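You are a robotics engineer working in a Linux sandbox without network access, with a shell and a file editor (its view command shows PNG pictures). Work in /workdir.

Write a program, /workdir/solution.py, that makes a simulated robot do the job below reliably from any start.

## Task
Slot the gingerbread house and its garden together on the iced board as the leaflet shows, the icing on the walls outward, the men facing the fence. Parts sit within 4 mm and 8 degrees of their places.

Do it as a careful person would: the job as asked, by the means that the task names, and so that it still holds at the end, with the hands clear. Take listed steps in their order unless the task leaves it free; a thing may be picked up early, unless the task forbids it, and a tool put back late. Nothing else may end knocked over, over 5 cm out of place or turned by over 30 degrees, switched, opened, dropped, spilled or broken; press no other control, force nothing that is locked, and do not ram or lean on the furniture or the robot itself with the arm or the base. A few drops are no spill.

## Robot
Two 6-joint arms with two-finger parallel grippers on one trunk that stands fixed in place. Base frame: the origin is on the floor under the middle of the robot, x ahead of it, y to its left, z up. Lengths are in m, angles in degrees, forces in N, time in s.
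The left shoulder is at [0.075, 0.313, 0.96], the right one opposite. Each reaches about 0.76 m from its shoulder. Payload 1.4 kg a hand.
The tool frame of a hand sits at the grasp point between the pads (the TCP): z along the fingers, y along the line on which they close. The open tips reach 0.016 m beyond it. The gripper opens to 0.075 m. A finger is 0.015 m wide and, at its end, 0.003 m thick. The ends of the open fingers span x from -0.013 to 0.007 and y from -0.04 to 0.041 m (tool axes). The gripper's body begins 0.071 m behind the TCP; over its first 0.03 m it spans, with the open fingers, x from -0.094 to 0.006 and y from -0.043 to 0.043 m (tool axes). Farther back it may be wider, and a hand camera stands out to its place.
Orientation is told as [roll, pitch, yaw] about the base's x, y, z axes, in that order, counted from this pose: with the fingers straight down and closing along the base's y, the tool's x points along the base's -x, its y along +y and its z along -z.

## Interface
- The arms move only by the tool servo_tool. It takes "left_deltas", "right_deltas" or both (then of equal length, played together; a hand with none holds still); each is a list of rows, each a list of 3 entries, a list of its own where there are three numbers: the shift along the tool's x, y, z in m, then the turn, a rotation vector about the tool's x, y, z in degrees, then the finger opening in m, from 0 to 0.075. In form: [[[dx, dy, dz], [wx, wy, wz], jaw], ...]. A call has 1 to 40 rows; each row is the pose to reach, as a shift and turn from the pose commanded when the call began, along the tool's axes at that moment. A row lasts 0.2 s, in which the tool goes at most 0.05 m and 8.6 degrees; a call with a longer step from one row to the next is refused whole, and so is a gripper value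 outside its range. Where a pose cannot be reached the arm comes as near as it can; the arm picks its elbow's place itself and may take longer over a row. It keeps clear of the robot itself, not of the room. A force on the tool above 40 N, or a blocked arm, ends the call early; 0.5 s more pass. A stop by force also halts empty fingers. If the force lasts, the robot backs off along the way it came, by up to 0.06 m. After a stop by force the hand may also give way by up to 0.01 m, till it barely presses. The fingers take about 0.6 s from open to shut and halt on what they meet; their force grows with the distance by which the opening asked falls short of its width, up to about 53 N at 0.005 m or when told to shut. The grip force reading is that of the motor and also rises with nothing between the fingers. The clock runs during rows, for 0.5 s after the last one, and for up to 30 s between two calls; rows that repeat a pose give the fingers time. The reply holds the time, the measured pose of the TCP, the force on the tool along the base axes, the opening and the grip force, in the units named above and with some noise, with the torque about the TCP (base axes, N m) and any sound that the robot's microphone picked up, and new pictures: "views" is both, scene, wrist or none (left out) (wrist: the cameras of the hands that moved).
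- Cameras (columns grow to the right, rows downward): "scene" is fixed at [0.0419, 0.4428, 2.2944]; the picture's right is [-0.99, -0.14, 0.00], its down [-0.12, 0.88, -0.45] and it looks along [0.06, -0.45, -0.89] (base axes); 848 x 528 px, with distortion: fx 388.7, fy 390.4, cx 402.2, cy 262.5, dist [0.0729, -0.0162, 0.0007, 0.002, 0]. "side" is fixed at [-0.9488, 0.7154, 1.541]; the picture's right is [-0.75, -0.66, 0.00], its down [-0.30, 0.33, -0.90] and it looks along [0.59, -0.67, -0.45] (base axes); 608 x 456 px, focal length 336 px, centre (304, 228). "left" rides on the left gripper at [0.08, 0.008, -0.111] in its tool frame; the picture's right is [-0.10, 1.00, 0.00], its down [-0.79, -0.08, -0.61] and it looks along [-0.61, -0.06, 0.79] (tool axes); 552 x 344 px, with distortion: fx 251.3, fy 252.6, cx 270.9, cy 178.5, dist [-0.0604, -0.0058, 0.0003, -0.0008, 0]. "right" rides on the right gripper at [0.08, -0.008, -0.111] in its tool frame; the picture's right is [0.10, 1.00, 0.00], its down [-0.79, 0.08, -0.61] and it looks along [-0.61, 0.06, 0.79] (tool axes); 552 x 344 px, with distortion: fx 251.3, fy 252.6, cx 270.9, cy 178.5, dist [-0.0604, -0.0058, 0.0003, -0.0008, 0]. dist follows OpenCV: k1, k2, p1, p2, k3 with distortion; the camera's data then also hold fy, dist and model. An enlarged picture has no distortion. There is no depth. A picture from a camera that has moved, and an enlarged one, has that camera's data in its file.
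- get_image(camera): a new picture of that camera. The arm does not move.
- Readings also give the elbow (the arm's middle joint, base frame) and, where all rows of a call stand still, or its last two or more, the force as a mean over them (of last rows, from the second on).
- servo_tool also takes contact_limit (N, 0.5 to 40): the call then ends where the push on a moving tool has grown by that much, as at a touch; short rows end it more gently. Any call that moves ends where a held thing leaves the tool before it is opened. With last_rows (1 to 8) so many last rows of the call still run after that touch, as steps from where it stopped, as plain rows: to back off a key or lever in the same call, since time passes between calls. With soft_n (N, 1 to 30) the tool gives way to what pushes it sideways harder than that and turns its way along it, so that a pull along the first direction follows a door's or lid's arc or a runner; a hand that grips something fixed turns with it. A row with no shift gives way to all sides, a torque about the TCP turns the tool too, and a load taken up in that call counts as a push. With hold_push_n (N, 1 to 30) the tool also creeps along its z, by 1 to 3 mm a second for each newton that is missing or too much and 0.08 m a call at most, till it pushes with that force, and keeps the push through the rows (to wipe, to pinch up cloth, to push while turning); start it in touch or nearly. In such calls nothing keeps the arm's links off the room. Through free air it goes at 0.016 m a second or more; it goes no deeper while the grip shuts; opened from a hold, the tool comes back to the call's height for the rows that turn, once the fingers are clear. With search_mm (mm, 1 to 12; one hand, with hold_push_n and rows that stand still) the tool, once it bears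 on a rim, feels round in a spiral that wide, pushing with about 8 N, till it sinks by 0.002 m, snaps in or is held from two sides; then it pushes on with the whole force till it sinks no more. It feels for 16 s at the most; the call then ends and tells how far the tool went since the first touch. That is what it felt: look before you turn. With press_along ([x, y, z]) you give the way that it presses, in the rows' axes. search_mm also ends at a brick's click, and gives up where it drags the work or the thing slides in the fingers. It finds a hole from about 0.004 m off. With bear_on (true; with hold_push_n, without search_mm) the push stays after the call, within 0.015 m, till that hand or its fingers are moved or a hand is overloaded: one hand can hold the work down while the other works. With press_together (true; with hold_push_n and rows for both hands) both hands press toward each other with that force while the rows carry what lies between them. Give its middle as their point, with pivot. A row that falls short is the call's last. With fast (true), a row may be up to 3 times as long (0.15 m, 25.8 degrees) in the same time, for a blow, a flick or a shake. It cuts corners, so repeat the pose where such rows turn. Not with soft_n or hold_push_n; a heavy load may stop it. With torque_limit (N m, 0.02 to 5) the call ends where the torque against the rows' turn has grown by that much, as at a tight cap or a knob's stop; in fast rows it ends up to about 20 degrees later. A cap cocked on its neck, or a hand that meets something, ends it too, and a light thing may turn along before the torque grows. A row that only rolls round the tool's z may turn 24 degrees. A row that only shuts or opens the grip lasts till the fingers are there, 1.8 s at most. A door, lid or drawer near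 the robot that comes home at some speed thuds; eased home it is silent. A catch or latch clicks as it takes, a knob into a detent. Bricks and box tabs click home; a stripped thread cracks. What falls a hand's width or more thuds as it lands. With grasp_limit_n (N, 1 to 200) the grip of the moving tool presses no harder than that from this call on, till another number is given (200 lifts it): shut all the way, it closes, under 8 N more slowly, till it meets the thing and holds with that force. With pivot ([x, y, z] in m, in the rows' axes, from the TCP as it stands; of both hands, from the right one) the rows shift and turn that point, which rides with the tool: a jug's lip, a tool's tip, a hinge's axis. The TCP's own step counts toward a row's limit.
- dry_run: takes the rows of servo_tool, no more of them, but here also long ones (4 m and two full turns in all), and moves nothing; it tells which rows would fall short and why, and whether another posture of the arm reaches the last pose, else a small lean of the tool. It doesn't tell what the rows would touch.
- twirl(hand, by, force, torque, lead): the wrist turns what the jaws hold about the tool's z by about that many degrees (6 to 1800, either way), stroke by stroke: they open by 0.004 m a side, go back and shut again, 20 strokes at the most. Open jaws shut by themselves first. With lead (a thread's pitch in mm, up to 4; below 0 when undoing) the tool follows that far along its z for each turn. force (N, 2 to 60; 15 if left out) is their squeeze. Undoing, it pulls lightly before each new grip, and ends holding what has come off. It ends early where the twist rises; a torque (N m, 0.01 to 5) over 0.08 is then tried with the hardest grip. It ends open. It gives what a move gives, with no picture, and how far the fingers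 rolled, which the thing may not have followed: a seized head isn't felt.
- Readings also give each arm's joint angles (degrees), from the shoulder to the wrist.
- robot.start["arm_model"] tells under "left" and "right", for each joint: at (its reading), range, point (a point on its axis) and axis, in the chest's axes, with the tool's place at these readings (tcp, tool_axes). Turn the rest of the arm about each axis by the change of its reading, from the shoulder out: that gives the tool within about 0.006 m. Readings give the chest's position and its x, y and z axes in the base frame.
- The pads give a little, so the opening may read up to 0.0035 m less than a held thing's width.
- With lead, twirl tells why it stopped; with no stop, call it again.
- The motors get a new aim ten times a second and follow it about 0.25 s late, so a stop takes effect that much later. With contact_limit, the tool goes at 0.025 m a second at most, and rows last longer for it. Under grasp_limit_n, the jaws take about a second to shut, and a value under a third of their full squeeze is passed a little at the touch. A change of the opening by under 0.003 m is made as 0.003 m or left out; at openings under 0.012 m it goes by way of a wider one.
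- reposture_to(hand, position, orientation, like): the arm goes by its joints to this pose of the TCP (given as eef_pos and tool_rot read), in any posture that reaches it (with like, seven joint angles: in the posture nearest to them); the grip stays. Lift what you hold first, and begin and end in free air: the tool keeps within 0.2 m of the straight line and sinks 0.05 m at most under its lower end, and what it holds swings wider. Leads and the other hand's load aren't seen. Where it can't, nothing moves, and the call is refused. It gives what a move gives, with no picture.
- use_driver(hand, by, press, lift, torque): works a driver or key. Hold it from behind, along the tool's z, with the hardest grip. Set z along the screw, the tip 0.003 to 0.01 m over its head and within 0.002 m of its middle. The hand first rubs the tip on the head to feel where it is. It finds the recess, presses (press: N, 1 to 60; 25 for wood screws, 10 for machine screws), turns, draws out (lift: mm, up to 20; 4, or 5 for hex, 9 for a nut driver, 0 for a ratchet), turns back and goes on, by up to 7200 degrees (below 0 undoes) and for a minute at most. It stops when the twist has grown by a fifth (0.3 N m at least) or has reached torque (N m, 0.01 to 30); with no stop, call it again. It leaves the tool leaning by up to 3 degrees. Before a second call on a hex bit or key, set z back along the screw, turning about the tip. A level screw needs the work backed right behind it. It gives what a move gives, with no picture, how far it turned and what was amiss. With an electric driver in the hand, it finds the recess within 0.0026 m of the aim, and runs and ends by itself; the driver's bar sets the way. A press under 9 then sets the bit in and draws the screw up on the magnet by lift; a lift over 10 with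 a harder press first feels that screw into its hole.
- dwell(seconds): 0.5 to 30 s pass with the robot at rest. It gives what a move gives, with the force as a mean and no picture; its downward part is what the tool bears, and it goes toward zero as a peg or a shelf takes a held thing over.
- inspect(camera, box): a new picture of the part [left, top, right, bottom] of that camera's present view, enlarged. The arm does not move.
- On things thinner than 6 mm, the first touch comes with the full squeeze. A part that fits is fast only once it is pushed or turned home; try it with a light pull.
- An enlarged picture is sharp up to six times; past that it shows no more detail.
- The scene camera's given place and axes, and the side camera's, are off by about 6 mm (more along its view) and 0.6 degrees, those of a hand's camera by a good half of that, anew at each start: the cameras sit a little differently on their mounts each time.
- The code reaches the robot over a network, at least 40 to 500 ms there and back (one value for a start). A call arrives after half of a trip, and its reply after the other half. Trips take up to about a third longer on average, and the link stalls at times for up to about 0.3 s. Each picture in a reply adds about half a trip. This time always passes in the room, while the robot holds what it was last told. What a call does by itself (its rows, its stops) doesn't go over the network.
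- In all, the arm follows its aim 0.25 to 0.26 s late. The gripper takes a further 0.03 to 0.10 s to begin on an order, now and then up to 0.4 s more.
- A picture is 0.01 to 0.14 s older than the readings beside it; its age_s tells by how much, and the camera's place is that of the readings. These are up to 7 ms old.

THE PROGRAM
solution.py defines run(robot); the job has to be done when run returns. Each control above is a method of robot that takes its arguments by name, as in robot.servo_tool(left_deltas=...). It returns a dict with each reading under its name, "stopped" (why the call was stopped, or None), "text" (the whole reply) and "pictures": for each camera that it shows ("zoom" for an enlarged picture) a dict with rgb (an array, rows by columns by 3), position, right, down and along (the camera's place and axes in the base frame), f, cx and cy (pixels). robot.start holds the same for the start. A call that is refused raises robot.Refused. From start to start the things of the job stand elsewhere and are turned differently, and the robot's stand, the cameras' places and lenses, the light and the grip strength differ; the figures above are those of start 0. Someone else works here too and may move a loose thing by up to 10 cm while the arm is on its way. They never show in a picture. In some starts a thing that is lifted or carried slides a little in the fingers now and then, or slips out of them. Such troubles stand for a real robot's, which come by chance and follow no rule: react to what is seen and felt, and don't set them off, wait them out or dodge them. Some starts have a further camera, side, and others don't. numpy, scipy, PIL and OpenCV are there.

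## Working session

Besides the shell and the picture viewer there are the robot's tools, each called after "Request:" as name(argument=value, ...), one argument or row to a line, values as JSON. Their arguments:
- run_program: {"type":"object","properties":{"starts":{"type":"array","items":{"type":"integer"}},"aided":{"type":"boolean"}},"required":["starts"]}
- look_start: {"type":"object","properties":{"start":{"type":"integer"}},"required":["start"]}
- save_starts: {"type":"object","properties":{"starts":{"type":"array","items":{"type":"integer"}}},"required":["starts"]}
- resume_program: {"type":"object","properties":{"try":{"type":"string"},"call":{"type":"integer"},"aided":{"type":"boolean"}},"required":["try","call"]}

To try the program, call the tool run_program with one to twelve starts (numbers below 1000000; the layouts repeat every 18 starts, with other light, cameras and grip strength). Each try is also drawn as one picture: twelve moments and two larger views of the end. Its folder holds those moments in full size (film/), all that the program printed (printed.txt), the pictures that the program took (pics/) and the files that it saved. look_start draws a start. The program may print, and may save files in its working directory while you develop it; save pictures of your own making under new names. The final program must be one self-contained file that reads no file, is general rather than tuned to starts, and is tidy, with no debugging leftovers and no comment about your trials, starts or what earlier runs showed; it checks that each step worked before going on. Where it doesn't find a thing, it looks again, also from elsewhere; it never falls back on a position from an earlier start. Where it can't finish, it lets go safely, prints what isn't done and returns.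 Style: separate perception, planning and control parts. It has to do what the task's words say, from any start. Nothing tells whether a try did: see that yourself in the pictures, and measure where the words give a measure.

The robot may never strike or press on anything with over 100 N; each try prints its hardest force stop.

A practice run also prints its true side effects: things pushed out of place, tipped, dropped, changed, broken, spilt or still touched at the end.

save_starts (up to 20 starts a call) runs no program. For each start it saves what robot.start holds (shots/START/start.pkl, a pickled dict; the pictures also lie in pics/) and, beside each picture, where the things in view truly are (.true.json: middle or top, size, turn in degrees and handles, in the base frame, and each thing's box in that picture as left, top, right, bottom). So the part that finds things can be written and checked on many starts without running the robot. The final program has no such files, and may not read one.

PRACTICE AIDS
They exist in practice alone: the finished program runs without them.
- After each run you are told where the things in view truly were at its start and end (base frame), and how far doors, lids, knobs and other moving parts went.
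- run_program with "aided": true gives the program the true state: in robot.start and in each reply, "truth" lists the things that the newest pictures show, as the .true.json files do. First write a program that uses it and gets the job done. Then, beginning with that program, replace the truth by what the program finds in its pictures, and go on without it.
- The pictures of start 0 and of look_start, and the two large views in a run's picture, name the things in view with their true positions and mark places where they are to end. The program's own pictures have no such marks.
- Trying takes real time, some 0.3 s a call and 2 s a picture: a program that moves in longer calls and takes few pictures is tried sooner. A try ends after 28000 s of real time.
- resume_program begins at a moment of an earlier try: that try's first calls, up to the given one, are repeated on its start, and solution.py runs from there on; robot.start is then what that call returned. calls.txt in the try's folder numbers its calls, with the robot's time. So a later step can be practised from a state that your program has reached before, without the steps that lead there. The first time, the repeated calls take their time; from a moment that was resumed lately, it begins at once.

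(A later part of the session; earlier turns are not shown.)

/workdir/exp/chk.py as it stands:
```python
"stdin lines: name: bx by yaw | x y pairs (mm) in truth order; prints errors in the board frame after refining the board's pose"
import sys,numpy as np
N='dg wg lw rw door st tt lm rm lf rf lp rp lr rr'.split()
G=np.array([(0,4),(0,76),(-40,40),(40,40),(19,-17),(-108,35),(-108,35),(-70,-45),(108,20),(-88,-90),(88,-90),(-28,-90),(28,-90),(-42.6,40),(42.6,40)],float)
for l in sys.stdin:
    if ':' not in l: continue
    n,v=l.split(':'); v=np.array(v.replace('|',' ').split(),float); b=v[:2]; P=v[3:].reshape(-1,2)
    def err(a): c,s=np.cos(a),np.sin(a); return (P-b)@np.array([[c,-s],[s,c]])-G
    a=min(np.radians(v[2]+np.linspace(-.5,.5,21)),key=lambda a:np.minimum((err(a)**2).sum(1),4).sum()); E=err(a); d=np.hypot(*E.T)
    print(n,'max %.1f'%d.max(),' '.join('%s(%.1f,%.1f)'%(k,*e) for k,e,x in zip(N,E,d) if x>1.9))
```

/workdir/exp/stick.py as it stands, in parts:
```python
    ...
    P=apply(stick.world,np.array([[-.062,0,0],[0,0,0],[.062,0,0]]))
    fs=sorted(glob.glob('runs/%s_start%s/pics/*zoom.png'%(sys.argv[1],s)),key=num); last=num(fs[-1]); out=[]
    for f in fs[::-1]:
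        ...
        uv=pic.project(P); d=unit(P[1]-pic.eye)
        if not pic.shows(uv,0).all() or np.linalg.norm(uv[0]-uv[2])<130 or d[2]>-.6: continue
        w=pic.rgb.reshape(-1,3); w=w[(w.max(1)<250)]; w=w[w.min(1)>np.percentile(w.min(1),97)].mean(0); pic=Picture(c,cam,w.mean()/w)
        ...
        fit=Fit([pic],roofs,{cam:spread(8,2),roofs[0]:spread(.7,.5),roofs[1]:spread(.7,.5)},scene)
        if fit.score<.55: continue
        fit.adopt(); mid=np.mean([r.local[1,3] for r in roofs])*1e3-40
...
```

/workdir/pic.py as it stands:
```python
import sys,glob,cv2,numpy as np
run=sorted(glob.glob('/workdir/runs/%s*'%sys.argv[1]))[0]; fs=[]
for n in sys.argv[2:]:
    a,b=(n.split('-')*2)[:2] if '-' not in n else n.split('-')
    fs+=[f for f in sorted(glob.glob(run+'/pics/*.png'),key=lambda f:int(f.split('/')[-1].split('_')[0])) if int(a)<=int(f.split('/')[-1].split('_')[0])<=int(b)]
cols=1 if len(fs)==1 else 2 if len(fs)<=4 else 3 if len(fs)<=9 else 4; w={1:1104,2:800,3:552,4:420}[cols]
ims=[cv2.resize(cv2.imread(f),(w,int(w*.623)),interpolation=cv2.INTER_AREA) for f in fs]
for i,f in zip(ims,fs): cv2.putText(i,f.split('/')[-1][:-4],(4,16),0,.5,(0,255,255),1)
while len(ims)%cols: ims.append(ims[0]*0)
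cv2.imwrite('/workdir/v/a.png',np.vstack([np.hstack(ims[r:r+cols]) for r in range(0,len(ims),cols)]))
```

Request:
run_program(
  starts=[810,811,812,813,815,816,818,819,820,822,824,826],
)

```text
start 810: the program ran to its end; ended at 1355 s after 858 calls; force stops 0; side effects: none; picture: runs/045_start810/film.png
truly, at the start (base frame, m): iced cake board middle [0.447, 0.038, 0.752], turned -87.0 degrees; door gable middle [0.564, 0.375, 0.807], turned -90.0 degrees; window gable middle [0.561, -0.329, 0.807], turned -94.0 degrees; gingerbread wall middle [0.504, 0.375, 0.781], turned -90.0 degrees; gingerbread wall middle [0.501, -0.325, 0.781], turned -94.0 degrees; gingerbread door middle [0.449, 0.305, 0.774], turned -90.0 degrees; short tree biscuit middle [0.564, 0.26, 0.779], turned -90.0 degrees; tall tree biscuit middle [0.569, -0.214, 0.788], turned -94.0 degrees; gingerbread man middle [0.504, 0.26, 0.784], turned -90.0 degrees; gingerbread man middle [0.509, -0.21, 0.784], turned -94.0 degrees; gingerbread fence middle [0.449, 0.39, 0.768], turned -90.0 degrees; gingerbread fence middle [0.445, -0.336, 0.768], turned -94.0 degrees; short peppermint stick middle [0.449, 0.24, 0.775], turned -90.0 degrees; short peppermint stick middle [0.455, -0.186, 0.775], turned -94.0 degrees; gingerbread roof middle [0.374, 0.375, 0.769], turned -90.0 degrees; gingerbread roof middle [0.322, -0.351, 0.769], turned 27.0 degrees
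truly, at the end (base frame, m): iced cake board middle [0.371, -0.002, 0.752], turned -76.0 degrees; door gable middle [0.375, -0.001, 0.814], turned -76.0 degrees; window gable middle [0.445, 0.016, 0.814], turned 104.0 degrees; gingerbread wall middle [0.401, 0.046, 0.8], turned -166.0 degrees; gingerbread wall middle [0.421, -0.032, 0.8], turned 14.0 degrees; gingerbread door middle [0.359, -0.025, 0.781], turned 14.0 degrees; short tree biscuit middle [0.379, 0.111, 0.786], turned -77.0 degrees; tall tree biscuit middle [0.379, 0.11, 0.807], turned -167.0 degrees; gingerbread man middle [0.311, 0.055, 0.791], turned -76.0 degrees; gingerbread man middle [0.415, -0.103, 0.791], turned -76.0 degrees; gingerbread fence middle [0.262, 0.061, 0.775], turned -76.0 degrees; gingerbread fence middle [0.303, -0.109, 0.775], turned -76.0 degrees; short peppermint stick middle [0.277, 0.004, 0.782], turned -136.0 degrees; short peppermint stick middle [0.29, -0.051, 0.782], turned -60.0 degrees; gingerbread roof middle [0.4, 0.049, 0.857], turned 104.0 degrees; gingerbread roof middle [0.419, -0.034, 0.857], turned -76.0 degrees
left fence: it does not go all the way in
All parts are in their places.

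start 811: the program ran to its end; ended at 1385 s after 777 calls; force stops 0; side effects: none; picture: runs/045_start811/film.png
truly, at the start (base frame, m): iced cake board middle [0.384, -0.027, 0.752], turned -88.0 degrees; door gable middle [0.514, 0.325, 0.807], turned -90.0 degrees; window gable middle [0.512, -0.389, 0.807], turned -89.0 degrees; gingerbread wall middle [0.454, 0.325, 0.781], turned -90.0 degrees; gingerbread wall middle [0.452, -0.389, 0.781], turned -89.0 degrees; gingerbread door middle [0.399, 0.255, 0.774], turned -90.0 degrees; short tree biscuit middle [0.514, 0.21, 0.779], turned -90.0 degrees; tall tree biscuit middle [0.511, -0.274, 0.788], turned -89.0 degrees; gingerbread man middle [0.454, 0.21, 0.784], turned -90.0 degrees; gingerbread man middle [0.451, -0.274, 0.784], turned -89.0 degrees; gingerbread fence middle [0.399, 0.34, 0.768], turned -90.0 degrees; gingerbread fence middle [0.398, -0.405, 0.768], turned -89.0 degrees; short peppermint stick middle [0.399, 0.19, 0.775], turned -90.0 degrees; short peppermint stick middle [0.396, -0.255, 0.775], turned -89.0 degrees; gingerbread roof middle [0.324, 0.325, 0.769], turned -90.0 degrees; gingerbread roof middle [0.323, -0.391, 0.769], turned -89.0 degrees
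truly, at the end (base frame, m): iced cake board middle [0.367, -0.047, 0.752], turned -71.0 degrees; door gable middle [0.371, -0.045, 0.814], turned -72.0 degrees; window gable middle [0.439, -0.022, 0.814], turned 108.0 degrees; gingerbread wall middle [0.393, 0.005, 0.8], turned -162.0 degrees; gingerbread wall middle [0.418, -0.071, 0.8], turned 18.0 degrees; gingerbread door middle [0.357, -0.07, 0.781], turned -161.0 degrees; short tree biscuit middle [0.367, 0.068, 0.786], turned -71.0 degrees; tall tree biscuit middle [0.367, 0.067, 0.807], turned 18.0 degrees; gingerbread man middle [0.303, 0.005, 0.791], turned -71.0 degrees; gingerbread man middle [0.42, -0.142, 0.791], turned -71.0 degrees; gingerbread fence middle [0.253, 0.008, 0.775], turned -71.0 degrees; gingerbread fence middle [0.31, -0.158, 0.775], turned -72.0 degrees; short peppermint stick middle [0.273, -0.049, 0.782], turned -131.0 degrees; short peppermint stick middle [0.291, -0.102, 0.782], turned -57.0 degrees; gingerbread roof middle [0.393, 0.008, 0.857], turned 108.0 degrees; gingerbread roof middle [0.417, -0.075, 0.857], turned -72.0 degrees
tall tree: it does not go in
left post: it does not go in
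All parts are in their places.

start 812: the program ran to its end; ended at 1319 s after 798 calls; force stops 0; side effects: none; picture: runs/045_start812/film.png
truly, at the start (base frame, m): iced cake board middle [0.404, 0.038, 0.752], turned -85.0 degrees; door gable middle [0.464, 0.375, 0.807], turned -90.0 degrees; window gable middle [0.444, -0.312, 0.807], turned -80.0 degrees; gingerbread wall middle [0.404, 0.375, 0.781], turned -90.0 degrees; gingerbread wall middle [0.385, -0.323, 0.781], turned -80.0 degrees; gingerbread door middle [0.349, 0.305, 0.774], turned -90.0 degrees; short tree biscuit middle [0.464, 0.26, 0.779], turned -90.0 degrees; tall tree biscuit middle [0.424, -0.199, 0.788], turned -80.0 degrees; gingerbread man middle [0.404, 0.26, 0.784], turned -90.0 degrees; gingerbread man middle [0.365, -0.209, 0.784], turned -80.0 degrees; gingerbread fence middle [0.349, 0.39, 0.768], turned -90.0 degrees; gingerbread fence middle [0.333, -0.347, 0.768], turned -80.0 degrees; short peppermint stick middle [0.349, 0.24, 0.775], turned -90.0 degrees; short peppermint stick middle [0.307, -0.199, 0.775], turned -80.0 degrees; gingerbread roof middle [0.268, 0.428, 0.769], turned 101.0 degrees; gingerbread roof middle [0.222, -0.345, 0.769], turned 11.0 degrees
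truly, at the end (base frame, m): iced cake board middle [0.365, 0.007, 0.752], turned -74.0 degrees; door gable middle [0.369, 0.008, 0.814], turned -74.0 degrees; window gable middle [0.438, 0.027, 0.814], turned 105.0 degrees; gingerbread wall middle [0.394, 0.057, 0.8], turned -164.0 degrees; gingerbread wall middle [0.415, -0.021, 0.8], turned 16.0 degrees; gingerbread door middle [0.354, -0.016, 0.781], turned 16.0 degrees; short tree biscuit middle [0.37, 0.119, 0.786], turned -75.0 degrees; tall tree biscuit middle [0.37, 0.12, 0.807], turned 15.0 degrees; gingerbread man middle [0.304, 0.062, 0.791], turned -74.0 degrees; gingerbread man middle [0.413, -0.093, 0.791], turned -74.0 degrees; gingerbread fence middle [0.256, 0.067, 0.775], turned -74.0 degrees; gingerbread fence middle [0.303, -0.102, 0.775], turned -75.0 degrees; short peppermint stick middle [0.271, 0.009, 0.782], turned -134.0 degrees; short peppermint stick middle [0.286, -0.044, 0.782], turned -45.0 degrees; gingerbread roof middle [0.392, 0.059, 0.857], turned 105.0 degrees; gingerbread roof middle [0.415, -0.024, 0.857], turned -74.0 degrees
ridge stick: the fingers have met something
ridge stick: it is not down in its place
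All parts are in their places.

start 813: the program ran to its end; ended at 1754 s after 925 calls; force stops 0; side effects: house wall r broken; picture: runs/045_start813/film.png
truly, at the start (base frame, m): iced cake board middle [0.433, -0.01, 0.752], turned -93.0 degrees; door gable middle [0.514, 0.325, 0.807], turned -90.0 degrees; window gable middle [0.51, -0.367, 0.807], turned -88.0 degrees; gingerbread wall middle [0.454, 0.325, 0.781], turned -90.0 degrees; gingerbread wall middle [0.45, -0.368, 0.781], turned -88.0 degrees; gingerbread door middle [0.399, 0.255, 0.774], turned -90.0 degrees; short tree biscuit middle [0.514, 0.21, 0.779], turned -90.0 degrees; tall tree biscuit middle [0.507, -0.252, 0.788], turned -88.0 degrees; gingerbread man middle [0.454, 0.21, 0.784], turned -90.0 degrees; gingerbread man middle [0.447, -0.253, 0.784], turned -88.0 degrees; gingerbread fence middle [0.399, 0.34, 0.768], turned -90.0 degrees; gingerbread fence middle [0.395, -0.385, 0.768], turned -88.0 degrees; short peppermint stick middle [0.399, 0.19, 0.775], turned -90.0 degrees; short peppermint stick middle [0.391, -0.235, 0.775], turned -88.0 degrees; gingerbread roof middle [0.321, 0.281, 0.769], turned -168.0 degrees; gingerbread roof middle [0.32, -0.372, 0.769], turned -88.0 degrees
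truly, at the end (base frame, m): iced cake board middle [0.362, -0.029, 0.752], turned -74.0 degrees; door gable middle [0.366, -0.028, 0.814], turned -74.0 degrees; window gable middle [0.435, -0.009, 0.815], turned 106.0 degrees; gingerbread wall middle [0.391, 0.021, 0.8], turned -164.0 degrees; gingerbread wall middle [0.412, -0.056, 0.8], turned 16.0 degrees; gingerbread door middle [0.35, -0.051, 0.781], turned -164.0 degrees; short tree biscuit middle [0.367, 0.084, 0.786], turned -74.0 degrees; tall tree biscuit middle [0.366, 0.086, 0.807], turned 16.0 degrees; gingerbread man middle [0.3, 0.027, 0.791], turned -74.0 degrees; gingerbread man middle [0.408, -0.129, 0.791], turned -74.0 degrees; gingerbread fence middle [0.251, 0.031, 0.775], turned -74.0 degrees; gingerbread fence middle [0.298, -0.139, 0.775], turned -75.0 degrees; short peppermint stick middle [0.267, -0.027, 0.782], turned -134.0 degrees; short peppermint stick middle [0.282, -0.08, 0.782], turned -60.0 degrees; gingerbread roof middle [0.388, 0.023, 0.857], turned 106.0 degrees; gingerbread roof middle [0.412, -0.06, 0.857], turned -74.0 degrees
right wall: the right arm stopped (stopped in row 8 (right hand): the held thing left the tool; the commanded pose is now the measured one)
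right wall: it is not where it was
right wall: it is not where it was
right wall: it is not where it was
right wall: it is not where it was
left post: it does not go in
All parts are in their places.

start 815: the program ran to its end; ended at 1491 s after 747 calls; force stops 0; side effects: none; picture: runs/045_start815/film.png
truly, at the start (base frame, m): iced cake board middle [0.444, -0.012, 0.752], turned -85.0 degrees; door gable middle [0.514, 0.325, 0.807], turned -90.0 degrees; window gable middle [0.514, -0.368, 0.807], turned -91.0 degrees; gingerbread wall middle [0.454, 0.325, 0.781], turned -90.0 degrees; gingerbread wall middle [0.454, -0.367, 0.781], turned -91.0 degrees; gingerbread door middle [0.399, 0.255, 0.774], turned -90.0 degrees; short tree biscuit middle [0.514, 0.21, 0.779], turned -90.0 degrees; tall tree biscuit middle [0.516, -0.253, 0.788], turned -91.0 degrees; gingerbread man middle [0.454, 0.21, 0.784], turned -90.0 degrees; gingerbread man middle [0.456, -0.252, 0.784], turned -91.0 degrees; gingerbread fence middle [0.399, 0.34, 0.768], turned -90.0 degrees; gingerbread fence middle [0.398, -0.381, 0.768], turned -91.0 degrees; short peppermint stick middle [0.399, 0.19, 0.775], turned -90.0 degrees; short peppermint stick middle [0.401, -0.231, 0.775], turned -91.0 degrees; gingerbread roof middle [0.324, 0.325, 0.769], turned -90.0 degrees; gingerbread roof middle [0.277, -0.43, 0.769], turned 150.0 degrees
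truly, at the end (base frame, m): iced cake board middle [0.361, -0.021, 0.752], turned -73.0 degrees; door gable middle [0.366, -0.02, 0.814], turned -73.0 degrees; window gable middle [0.434, 0.002, 0.814], turned 108.0 degrees; gingerbread wall middle [0.388, 0.029, 0.8], turned -163.0 degrees; gingerbread wall middle [0.412, -0.048, 0.8], turned 17.0 degrees; gingerbread door middle [0.351, -0.044, 0.781], turned -163.0 degrees; short tree biscuit middle [0.362, 0.092, 0.786], turned -72.0 degrees; tall tree biscuit middle [0.362, 0.092, 0.807], turned 18.0 degrees; gingerbread man middle [0.297, 0.032, 0.791], turned -73.0 degrees; gingerbread man middle [0.412, -0.119, 0.791], turned -72.0 degrees; gingerbread fence middle [0.249, 0.035, 0.775], turned -72.0 degrees; gingerbread fence middle [0.301, -0.133, 0.775], turned -73.0 degrees; short peppermint stick middle [0.267, -0.021, 0.782], turned -132.0 degrees; short peppermint stick middle [0.284, -0.075, 0.782], turned -58.0 degrees; gingerbread roof middle [0.386, 0.032, 0.857], turned 108.0 degrees; gingerbread roof middle [0.414, -0.05, 0.857], turned -72.0 degrees
All parts are in their places.

start 816: the program ran to its end; ended at 1553 s after 952 calls; force stops 0; side effects: none; picture: runs/045_start816/film.png
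truly, at the start (base frame, m): iced cake board middle [0.484, -0.084, 0.752], turned 12.0 degrees; door gable middle [0.614, 0.275, 0.807], turned -90.0 degrees; window gable middle [0.595, -0.415, 0.807], turned -91.0 degrees; gingerbread wall middle [0.554, 0.275, 0.781], turned -90.0 degrees; gingerbread wall middle [0.535, -0.414, 0.781], turned -91.0 degrees; gingerbread door middle [0.499, 0.205, 0.774], turned -90.0 degrees; short tree biscuit middle [0.614, 0.16, 0.779], turned -90.0 degrees; tall tree biscuit middle [0.597, -0.3, 0.788], turned -91.0 degrees; gingerbread man middle [0.554, 0.16, 0.784], turned -90.0 degrees; gingerbread man middle [0.537, -0.299, 0.784], turned -91.0 degrees; gingerbread fence middle [0.499, 0.29, 0.768], turned -90.0 degrees; gingerbread fence middle [0.48, -0.428, 0.768], turned -91.0 degrees; short peppermint stick middle [0.499, 0.14, 0.775], turned -90.0 degrees; short peppermint stick middle [0.482, -0.278, 0.775], turned -91.0 degrees; gingerbread roof middle [0.416, 0.36, 0.767], turned 5.0 degrees; gingerbread roof middle [0.363, -0.47, 0.769], turned 148.0 degrees
truly, at the end (base frame, m): iced cake board middle [0.38, -0.047, 0.752], turned -69.0 degrees; door gable middle [0.385, -0.045, 0.814], turned -69.0 degrees; window gable middle [0.452, -0.019, 0.814], turned 111.0 degrees; gingerbread wall middle [0.404, 0.006, 0.8], turned -159.0 degrees; gingerbread wall middle [0.433, -0.069, 0.8], turned 21.0 degrees; gingerbread door middle [0.37, -0.07, 0.781], turned -158.0 degrees; short tree biscuit middle [0.373, 0.066, 0.786], turned -69.0 degrees; tall tree biscuit middle [0.373, 0.067, 0.807], turned 21.0 degrees; gingerbread man middle [0.313, 0.003, 0.791], turned -69.0 degrees; gingerbread man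 middle [0.437, -0.14, 0.791], turned -68.0 degrees; gingerbread fence middle [0.263, 0.003, 0.775], turned -69.0 degrees; gingerbread fence middle [0.329, -0.161, 0.775], turned -69.0 degrees; short peppermint stick middle [0.286, -0.053, 0.782], turned -128.0 degrees; short peppermint stick middle [0.306, -0.105, 0.782], turned -54.0 degrees; gingerbread roof middle [0.403, 0.008, 0.857], turned 111.0 degrees; gingerbread roof middle [0.434, -0.072, 0.857], turned -69.0 degrees
All parts are in their places.

start 818: the program ran to its end; ended at 1501 s after 826 calls; force stops 0; side effects: none; picture: runs/045_start818/film.png
truly, at the start (base frame, m): iced cake board middle [0.541, 0.041, 0.752], turned -86.0 degrees; door gable middle [0.614, 0.375, 0.807], turned -90.0 degrees; window gable middle [0.58, -0.326, 0.807], turned -94.0 degrees; gingerbread wall middle [0.554, 0.375, 0.781], turned -90.0 degrees; gingerbread wall middle [0.52, -0.322, 0.781], turned -94.0 degrees; gingerbread door middle [0.499, 0.305, 0.774], turned -90.0 degrees; short tree biscuit middle [0.614, 0.26, 0.779], turned -90.0 degrees; tall tree biscuit middle [0.588, -0.211, 0.788], turned -94.0 degrees; gingerbread man middle [0.554, 0.26, 0.784], turned -90.0 degrees; gingerbread man middle [0.528, -0.208, 0.784], turned -94.0 degrees; gingerbread fence middle [0.499, 0.39, 0.768], turned -90.0 degrees; gingerbread fence middle [0.464, -0.334, 0.768], turned -94.0 degrees; short peppermint stick middle [0.499, 0.24, 0.775], turned -90.0 degrees; short peppermint stick middle [0.474, -0.184, 0.775], turned -94.0 degrees; gingerbread roof middle [0.418, 0.415, 0.769], turned 162.0 degrees; gingerbread roof middle [0.397, -0.304, 0.769], turned 171.0 degrees
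truly, at the end (base frame, m): iced cake board middle [0.359, 0.024, 0.752], turned -74.0 degrees; door gable middle [0.364, 0.025, 0.814], turned -74.0 degrees; window gable middle [0.433, 0.045, 0.814], turned 105.0 degrees; gingerbread wall middle [0.388, 0.074, 0.8], turned -165.0 degrees; gingerbread wall middle [0.409, -0.005, 0.8], turned 15.0 degrees; gingerbread door middle [0.348, 0.002, 0.781], turned 16.0 degrees; short tree biscuit middle [0.364, 0.138, 0.786], turned -75.0 degrees; tall tree biscuit middle [0.363, 0.138, 0.807], turned -165.0 degrees; gingerbread man middle [0.297, 0.08, 0.791], turned -73.0 degrees; gingerbread man middle [0.407, -0.075, 0.791], turned -74.0 degrees; gingerbread fence middle [0.248, 0.085, 0.775], turned -74.0 degrees; gingerbread fence middle [0.295, -0.085, 0.775], turned -75.0 degrees; short peppermint stick middle [0.265, 0.027, 0.782], turned -133.0 degrees; short peppermint stick middle [0.28, -0.027, 0.782], turned -60.0 degrees; gingerbread roof middle [0.387, 0.077, 0.857], turned 106.0 degrees; gingerbread roof middle [0.411, -0.006, 0.857], turned -74.0 degrees
right rack: the fingers have met something
All parts are in their places.

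start 819: the program ran to its end; ended at 1124 s after 686 calls; force stops 0; side effects: none; picture: runs/045_start819/film.png
truly, at the start (base frame, m): iced cake board middle [0.396, -0.035, 0.752], turned -172.0 degrees; door gable middle [0.514, 0.325, 0.807], turned -90.0 degrees; window gable middle [0.499, -0.366, 0.807], turned -89.0 degrees; gingerbread wall middle [0.454, 0.325, 0.781], turned -90.0 degrees; gingerbread wall middle [0.439, -0.367, 0.781], turned -89.0 degrees; gingerbread door middle [0.399, 0.255, 0.774], turned -90.0 degrees; short tree biscuit middle [0.514, 0.21, 0.779], turned -90.0 degrees; tall tree biscuit middle [0.496, -0.251, 0.788], turned -89.0 degrees; gingerbread man middle [0.454, 0.21, 0.784], turned -90.0 degrees; gingerbread man middle [0.436, -0.252, 0.784], turned -89.0 degrees; gingerbread fence middle [0.399, 0.34, 0.768], turned -90.0 degrees; gingerbread fence middle [0.384, -0.384, 0.768], turned -89.0 degrees; short peppermint stick middle [0.399, 0.19, 0.775], turned -90.0 degrees; short peppermint stick middle [0.381, -0.234, 0.775], turned -89.0 degrees; gingerbread roof middle [0.324, 0.325, 0.769], turned -90.0 degrees; gingerbread roof middle [0.31, -0.358, 0.769], turned -173.0 degrees
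truly, at the end (base frame, m): iced cake board middle [0.368, -0.025, 0.752], turned -73.0 degrees; door gable middle [0.373, -0.024, 0.814], turned -73.0 degrees; window gable middle [0.441, -0.003, 0.814], turned 107.0 degrees; gingerbread wall middle [0.395, 0.026, 0.8], turned -163.0 degrees; gingerbread wall middle [0.418, -0.052, 0.8], turned 17.0 degrees; gingerbread door middle [0.358, -0.048, 0.781], turned -163.0 degrees; short tree biscuit middle [0.371, 0.089, 0.786], turned -73.0 degrees; tall tree biscuit middle [0.37, 0.089, 0.807], turned 17.0 degrees; gingerbread man middle [0.306, 0.029, 0.791], turned -73.0 degrees; gingerbread man middle [0.42, -0.123, 0.791], turned -73.0 degrees; gingerbread fence middle [0.257, 0.033, 0.775], turned -73.0 degrees; gingerbread fence middle [0.309, -0.136, 0.775], turned -73.0 degrees; short peppermint stick middle [0.274, -0.025, 0.782], turned -132.0 degrees; short peppermint stick middle [0.291, -0.078, 0.782], turned -46.0 degrees; gingerbread roof middle [0.395, 0.028, 0.857], turned 107.0 degrees; gingerbread roof middle [0.42, -0.055, 0.857], turned -73.0 degrees
right post: it does not go in
All parts are in their places.

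start 820: the program ran to its end; ended at 1563 s after 927 calls; force stops 0; side effects: none; picture: runs/045_start820/film.png
truly, at the start (base frame, m): iced cake board middle [0.332, 0.061, 0.752], turned 180.0 degrees; door gable middle [0.464, 0.375, 0.807], turned -90.0 degrees; window gable middle [0.467, -0.3, 0.807], turned -87.0 degrees; gingerbread wall middle [0.404, 0.375, 0.781], turned -90.0 degrees; gingerbread wall middle [0.407, -0.303, 0.781], turned -87.0 degrees; gingerbread door middle [0.349, 0.305, 0.774], turned -90.0 degrees; short tree biscuit middle [0.464, 0.26, 0.779], turned -90.0 degrees; tall tree biscuit middle [0.461, -0.185, 0.788], turned -87.0 degrees; gingerbread man middle [0.404, 0.26, 0.784], turned -90.0 degrees; gingerbread man middle [0.401, -0.188, 0.784], turned -87.0 degrees; gingerbread fence middle [0.349, 0.39, 0.768], turned -90.0 degrees; gingerbread fence middle [0.353, -0.321, 0.768], turned -87.0 degrees; short peppermint stick middle [0.349, 0.24, 0.775], turned -90.0 degrees; short peppermint stick middle [0.345, -0.171, 0.775], turned -87.0 degrees; gingerbread roof middle [0.274, 0.375, 0.769], turned -90.0 degrees; gingerbread roof middle [0.225, -0.294, 0.769], turned 88.0 degrees
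truly, at the end (base frame, m): iced cake board middle [0.37, 0.001, 0.752], turned -77.0 degrees; door gable middle [0.374, 0.002, 0.814], turned -77.0 degrees; window gable middle [0.444, 0.018, 0.814], turned 103.0 degrees; gingerbread wall middle [0.4, 0.049, 0.8], turned -167.0 degrees; gingerbread wall middle [0.419, -0.028, 0.8], turned 13.0 degrees; gingerbread door middle [0.358, -0.022, 0.781], turned -167.0 degrees; short tree biscuit middle [0.379, 0.114, 0.786], turned -77.0 degrees; tall tree biscuit middle [0.378, 0.112, 0.807], turned -168.0 degrees; gingerbread man middle [0.31, 0.058, 0.791], turned -77.0 degrees; gingerbread man middle [0.415, -0.1, 0.791], turned -77.0 degrees; gingerbread fence middle [0.262, 0.065, 0.775], turned -76.0 degrees; gingerbread fence middle [0.302, -0.105, 0.775], turned -76.0 degrees; short peppermint stick middle [0.276, 0.007, 0.782], turned -137.0 degrees; short peppermint stick middle [0.289, -0.047, 0.782], turned -62.0 degrees; gingerbread roof middle [0.4, 0.052, 0.857], turned 103.0 degrees; gingerbread roof middle [0.419, -0.032, 0.857], turned -77.0 degrees
board: the fingers have met something
right fence: it does not go all the way in
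All parts are in their places.

start 822: the program ran to its end; ended at 1346 s after 846 calls; force stops 0; side effects: none; picture: runs/045_start822/film.png
truly, at the start (base frame, m): iced cake board middle [0.328, -0.015, 0.752], turned -178.0 degrees; door gable middle [0.464, 0.325, 0.807], turned -90.0 degrees; window gable middle [0.442, -0.391, 0.807], turned -104.0 degrees; gingerbread wall middle [0.404, 0.325, 0.781], turned -90.0 degrees; gingerbread wall middle [0.384, -0.377, 0.781], turned -104.0 degrees; gingerbread door middle [0.349, 0.255, 0.774], turned -90.0 degrees; short tree biscuit middle [0.464, 0.21, 0.779], turned -90.0 degrees; tall tree biscuit middle [0.47, -0.28, 0.788], turned -104.0 degrees; gingerbread man middle [0.404, 0.21, 0.784], turned -90.0 degrees; gingerbread man middle [0.412, -0.265, 0.784], turned -104.0 degrees; gingerbread fence middle [0.349, 0.34, 0.768], turned -90.0 degrees; gingerbread fence middle [0.327, -0.378, 0.768], turned -104.0 degrees; short peppermint stick middle [0.349, 0.19, 0.775], turned -90.0 degrees; short peppermint stick middle [0.363, -0.232, 0.775], turned -104.0 degrees; gingerbread roof middle [0.27, 0.382, 0.769], turned -162.0 degrees; gingerbread roof middle [0.225, -0.408, 0.769], turned 172.0 degrees
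truly, at the end (base frame, m): iced cake board middle [0.373, -0.022, 0.752], turned -71.0 degrees; door gable middle [0.378, -0.02, 0.814], turned -70.0 degrees; window gable middle [0.445, 0.003, 0.814], turned 110.0 degrees; gingerbread wall middle [0.399, 0.028, 0.8], turned -161.0 degrees; gingerbread wall middle [0.426, -0.047, 0.8], turned 19.0 degrees; gingerbread door middle [0.363, -0.045, 0.781], turned -160.0 degrees; short tree biscuit middle [0.371, 0.091, 0.786], turned -71.0 degrees; tall tree biscuit middle [0.37, 0.09, 0.807], turned -161.0 degrees; gingerbread man middle [0.308, 0.028, 0.791], turned -71.0 degrees; gingerbread man middle [0.427, -0.118, 0.791], turned -71.0 degrees; gingerbread fence middle [0.259, 0.031, 0.775], turned -71.0 degrees; gingerbread fence middle [0.317, -0.135, 0.775], turned -71.0 degrees; short peppermint stick middle [0.279, -0.026, 0.782], turned -130.0 degrees; short peppermint stick middle [0.297, -0.078, 0.782], turned -70.0 degrees; gingerbread roof middle [0.396, 0.032, 0.857], turned 110.0 degrees; gingerbread roof middle [0.426, -0.049, 0.857], turned -70.0 degrees
door: the left arm stopped (stopped in row 6 (left hand): the held thing left the tool; the commanded pose is now the measured one)
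right roof: it does not go all the way in
right post: it does not go in
All parts are in their places.

start 824: the program ran to its end; ended at 1444 s after 766 calls; force stops 0; side effects: none; picture: runs/045_start824/film.png
truly, at the start (base frame, m): iced cake board middle [0.376, -0.021, 0.752], turned -82.0 degrees; door gable middle [0.464, 0.325, 0.807], turned -90.0 degrees; window gable middle [0.464, -0.365, 0.807], turned -90.0 degrees; gingerbread wall middle [0.404, 0.325, 0.781], turned -90.0 degrees; gingerbread wall middle [0.404, -0.365, 0.781], turned -90.0 degrees; gingerbread door middle [0.349, 0.255, 0.774], turned -90.0 degrees; short tree biscuit middle [0.464, 0.21, 0.779], turned -90.0 degrees; tall tree biscuit middle [0.464, -0.25, 0.788], turned -90.0 degrees; gingerbread man middle [0.404, 0.21, 0.784], turned -90.0 degrees; gingerbread man middle [0.404, -0.25, 0.784], turned -90.0 degrees; gingerbread fence middle [0.349, 0.34, 0.768], turned -90.0 degrees; gingerbread fence middle [0.349, -0.38, 0.768], turned -90.0 degrees; short peppermint stick middle [0.349, 0.19, 0.775], turned -90.0 degrees; short peppermint stick middle [0.349, -0.23, 0.775], turned -90.0 degrees; gingerbread roof middle [0.274, 0.325, 0.769], turned -90.0 degrees; gingerbread roof middle [0.245, -0.411, 0.769], turned 136.0 degrees
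truly, at the end (base frame, m): iced cake board middle [0.366, -0.024, 0.752], turned -77.0 degrees; door gable middle [0.37, -0.023, 0.814], turned -77.0 degrees; window gable middle [0.44, -0.007, 0.814], turned 103.0 degrees; gingerbread wall middle [0.396, 0.024, 0.8], turned -167.0 degrees; gingerbread wall middle [0.414, -0.054, 0.8], turned 13.0 degrees; gingerbread door middle [0.354, -0.046, 0.781], turned 13.0 degrees; short tree biscuit middle [0.375, 0.089, 0.786], turned -78.0 degrees; tall tree biscuit middle [0.376, 0.089, 0.807], turned 12.0 degrees; gingerbread man middle [0.306, 0.034, 0.791], turned -77.0 degrees; gingerbread man middle [0.409, -0.125, 0.791], turned -76.0 degrees; gingerbread fence middle [0.257, 0.04, 0.775], turned -77.0 degrees; gingerbread fence middle [0.298, -0.131, 0.775], turned -77.0 degrees; short peppermint stick middle [0.272, -0.018, 0.782], turned -121.0 degrees; short peppermint stick middle [0.284, -0.072, 0.782], turned -62.0 degrees; gingerbread roof middle [0.396, 0.027, 0.857], turned 103.0 degrees; gingerbread roof middle [0.414, -0.057, 0.857], turned -77.0 degrees
left post: it does not go in
All parts are in their places.

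start 826: the program ran to its end; ended at 1599 s after 837 calls; force stops 0; side effects: none; picture: runs/045_start826/film.png
truly, at the start (base frame, m): iced cake board middle [0.443, 0.089, 0.752], turned -87.0 degrees; door gable middle [0.514, 0.425, 0.807], turned -90.0 degrees; window gable middle [0.513, -0.262, 0.807], turned -89.0 degrees; gingerbread wall middle [0.454, 0.425, 0.781], turned -90.0 degrees; gingerbread wall middle [0.453, -0.263, 0.781], turned -89.0 degrees; gingerbread door middle [0.399, 0.355, 0.774], turned -90.0 degrees; short tree biscuit middle [0.514, 0.31, 0.779], turned -90.0 degrees; tall tree biscuit middle [0.511, -0.147, 0.788], turned -89.0 degrees; gingerbread man middle [0.454, 0.31, 0.784], turned -90.0 degrees; gingerbread man middle [0.451, -0.148, 0.784], turned -89.0 degrees; gingerbread fence middle [0.399, 0.44, 0.768], turned -90.0 degrees; gingerbread fence middle [0.398, -0.279, 0.768], turned -89.0 degrees; short peppermint stick middle [0.399, 0.29, 0.775], turned -90.0 degrees; short peppermint stick middle [0.396, -0.129, 0.775], turned -89.0 degrees; gingerbread roof middle [0.324, 0.425, 0.769], turned -90.0 degrees; gingerbread roof middle [0.273, -0.244, 0.769], turned 101.0 degrees
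truly, at the end (base frame, m): iced cake board middle [0.367, 0.039, 0.752], turned -75.0 degrees; door gable middle [0.371, 0.041, 0.814], turned -75.0 degrees; window gable middle [0.441, 0.059, 0.814], turned 105.0 degrees; gingerbread wall middle [0.396, 0.089, 0.8], turned -165.0 degrees; gingerbread wall middle [0.417, 0.011, 0.8], turned 15.0 degrees; gingerbread door middle [0.356, 0.018, 0.781], turned 15.0 degrees; short tree biscuit middle [0.374, 0.152, 0.786], turned -75.0 degrees; tall tree biscuit middle [0.374, 0.153, 0.807], turned -166.0 degrees; gingerbread man middle [0.306, 0.095, 0.791], turned -75.0 degrees; gingerbread man middle [0.414, -0.06, 0.791], turned -75.0 degrees; gingerbread fence middle [0.257, 0.101, 0.775], turned 105.0 degrees; gingerbread fence middle [0.303, -0.069, 0.775], turned -75.0 degrees; short peppermint stick middle [0.273, 0.044, 0.782], turned -136.0 degrees; short peppermint stick middle [0.287, -0.011, 0.782], turned -60.0 degrees; gingerbread roof middle [0.394, 0.092, 0.857], turned 105.0 degrees; gingerbread roof middle [0.417, 0.008, 0.857], turned -75.0 degrees
right roof: the right arm stopped (stopped in row 8 (right hand): the held thing left the tool; the commanded pose is now the measured one)
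All parts are in their places.
```

```bash
cd /workdir; cat > exp/b045.txt <<'E'
810: 371 -2 -76 375 -1 445 16 401 46 421 -32 359 -25 379 111 379 110 311 55 415 -103 262 61 303 -109 277 4 290 -51 400 49 419 -34
811: 367 -47 -71 371 -45 439 -22 393 5 418 -71 357 -70 367 68 367 67 303 5 420 -142 253 8 310 -158 273 -49 291 -102 393 8 417 -75
812: 365 7 -74 369 8 438 27 394 57 415 -21 354 -16 370 119 370 120 304 62 413 -93 256 67 303 -102 271 9 286 -44 392 59 415 -24
813: 362 -29 -74 366 -28 435 -9 391 21 412 -56 350 -51 367 84 366 86 300 27 408 -129 251 31 298 -139 267 -27 282 -80 388 23 412 -60
815: 361 -21 -73 366 -20 434 2 388 29 412 -48 351 -44 362 92 362 92 297 32 412 -119 249 35 301 -133 267 -21 284 -75 386 32 414 -50
816: 380 -47 -69 385 -45 452 -19 404 6 433 -69 370 -70 373 66 373 67 313 3 437 -140 263 3 329 -161 286 -53 306 -105 403 8 434 -72
818: 359 24 -74 364 25 433 45 388 74 409 -5 348 2 364 138 363 138 297 80 407 -75 248 85 295 -85 265 27 280 -27 387 77 411 -6
819: 368 -25 -73 373 -24 441 -3 395 26 418 -52 358 -48 371 89 370 89 306 29 420 -123 257 33 309 -136 274 -25 291 -78 395 28 420 -55
820: 370 1 -77 374 2 444 18 400 49 419 -28 358 -22 379 114 378 112 310 58 415 -100 262 65 302 -105 276 7 289 -47 400 52 419 -32
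822: 373 -22 -71 378 -20 445 3 399 28 426 -47 363 -45 371 91 370 90 308 28 427 -118 259 31 317 -135 279 -26 297 -78 396 32 426 -49
824: 366 -24 -77 370 -23 440 -7 396 24 414 -54 354 -46 375 89 376 89 306 34 409 -125 257 40 298 -131 272 -18 284 -72 396 27 414 -57
826: 367 39 -75 371 41 441 59 396 89 417 11 356 18 374 152 374 153 306 95 414 -60 257 101 303 -69 273 44 287 -11 394 92 417 8
E
python exp/chk.py < exp/b045.txt; python exp/stick.py 045 < exp/b045.txt
```

```text
810 max 1.8 
811 max 2.5 lr(-1.3,2.1)
812 max 1.5 
813 max 2.8 rm(0.7,-2.7)
815 max 2.1 rr(1.0,1.9)
816 max 1.7 
818 max 2.1 rr(0.2,2.1)
819 max 1.6 
820 max 2.4 tt(1.9,-1.5)
822 max 2.1 rw(1.1,1.8)
824 max 1.7 
826 max 1.8 
810 
811 
812 
813 967: mid -1.2 len 104.5 | 966: mid +0.1 len 103.5
815 781: mid -3.9 len 97.3 | 780: mid -4.1 len 97.8 | 779: mid -4.0 len 97.4
816 949: mid +0.2 len 104.1 | 948: mid +0.5 len 103.7 | 866: mid +0.8 len 104.4
818 808: mid +0.2 len 103.6 | 807: mid +0.3 len 103.5 | 806: mid +0.2 len 103.7
819 
820 969: mid +1.3 len 103.8 | 956: mid +1.3 len 103.6 | 955: mid +1.4 len 104.0 | 954: mid +1.3 len 103.7
822 897: mid -1.2 len 104.6 | 884: mid -1.4 len 104.3 | 883: mid -1.3 len 104.3 | 882: mid -1.3 len 104.3
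824 805: mid -0.9 len 104.5 | 790: mid -1.1 len 103.7
826 873: mid -0.3 len 104.1 | 872: mid -0.2 len 104.1 | 871: mid -0.3 len 103.8
```

View /workdir/v/a.png

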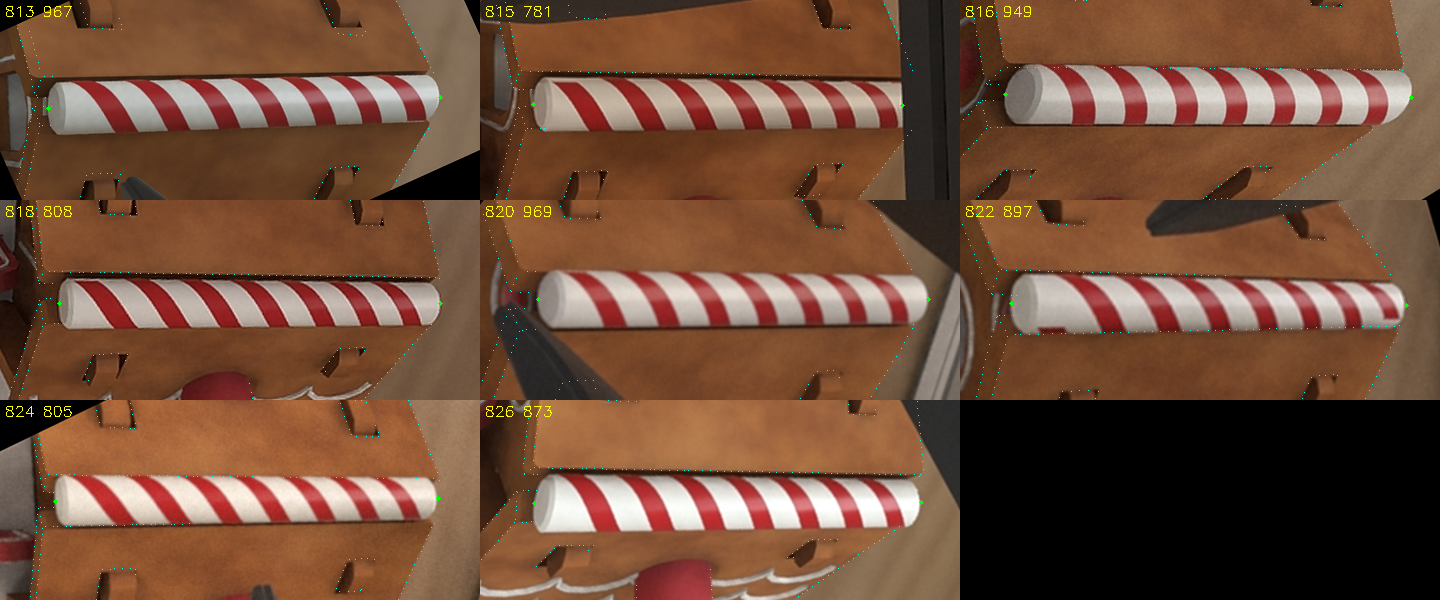

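```bash
cd /workdir && sed -i "s/\*zoom.png/*.png/; s/d\[2\]>-.6/d[2]>-.25/; s/<130 or/<75 or/; s/fit.score<.55/fit.score<.45/" exp/stick.py && grep -E "^(810|811|812|819)" exp/b045.txt | python exp/stick.py 045; cp v/a.png v/b.png; grep -n "left the tool" runs/045_start813/calls.txt | head; sed -n 1,3p runs/045_start813/calls.txt | cut -c1-200; cat runs/045_start813/printed.txt
```

```text
810 839: mid -0.5 len 105.7 | 822: mid -0.3 len 106.3
811 824: mid +3.8 len 95.9 | 816: mid -0.1 len 105.9 | 763: mid +2.2 len 106.3 | 638: mid +1.7 len 104.1 | 603: mid +0.4 len 103.7
812 802: mid -3.9 len 96.1 | 761: mid -3.3 len 96.2 | 726: mid +1.3 len 106.6 | 657: mid -0.0 len 104.8 | 639: mid -1.8 len 105.4
819 691: mid +0.2 len 104.9 | 531: mid +1.8 len 107.6 | 458: mid +0.3 len 103.9 | 457: mid -0.3 len 104.2
1 6.0 s reposture_to
2 8.9 s servo_tool
3 9.9 s reposture_to
right wall: the right arm stopped (stopped in row 8 (right hand): the held thing left the tool; the commanded pose is now the measured one)
right wall: it is not where it was
right wall: it is not where it was
right wall: it is not where it was
right wall: it is not where it was
left post: it does not go in
All parts are in their places.
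```

View /workdir/v/b.png

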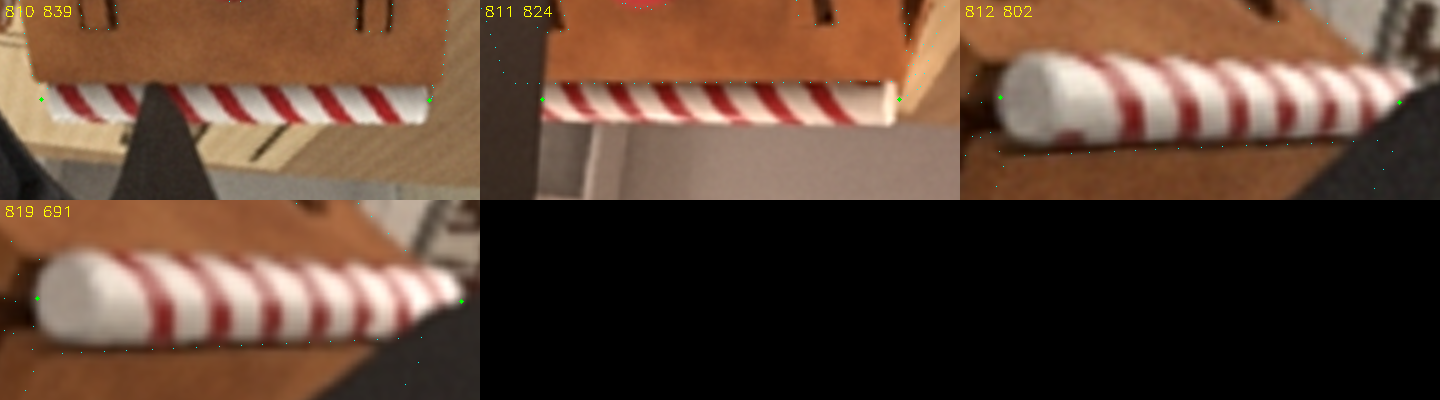

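```bash
cd /workdir && ls runs/045_start813/film; ls runs/045_start813/pics | grep png | sort -n | awk -F_ '$1>150 && $1<420{printf "%s ",$0}' | sed 's/.png//g'; grep -v "servo_tool$\|reposture_to$\|get_image$\|inspect$" runs/045_start813/calls.txt | head -20
```

```text
00_0s.png
01_57s.png
02_103s.png
03_158s.png
04_253s.png
05_403s.png
06_573s.png
07_835s.png
08_1029s.png
09_1268s.png
10_1484s.png
11_1754s.png
153_left 154_zoom 158_right 174_left 175_right 176_zoom 179_right 187_left 188_right 189_zoom 204_left 205_zoom 209_left 223_right 224_left 225_zoom 246_right 247_zoom 248_zoom 249_zoom 253_left 254_zoom 256_left 257_zoom 260_right 278_right 279_zoom 281_right 282_zoom 285_right 286_zoom 288_right 289_zoom 291_zoom 292_zoom 294_right 295_zoom 297_right 298_zoom 300_right 301_zoom 303_right 304_zoom 306_right 307_zoom 309_right 311_zoom 312_zoom 313_zoom 316_right 317_zoom 318_zoom 319_zoom 322_right 323_zoom 325_right 326_zoom 328_right 329_zoom 331_zoom 332_zoom 334_right 335_zoom 337_right 338_zoom 340_right 341_zoom 343_right 344_zoom 346_right 347_zoom 349_right 350_zoom 352_zoom 353_zoom 355_right 356_zoom 357_zoom 358_zoom 361_right 362_zoom 364_right 365_zoom 367_right 368_zoom 370_right 371_zoom 373_right 374_zoom 376_right 377_zoom 379_zoom 380_zoom 382_right 383_zoom 386_right 387_zoom 389_right 390_zoom 393_right 394_zoom 396_right 397_zoom 399_right 400_zoom 401_zoom 402_zoom 404_right 405_zoom 408_right 409_zoom 
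```

```bash
cd /workdir && python pic.py 045_start813 260 278 279 285 286 294 297 306 307 322 343 361 386 404 408 409
```

```text
(no output)
```

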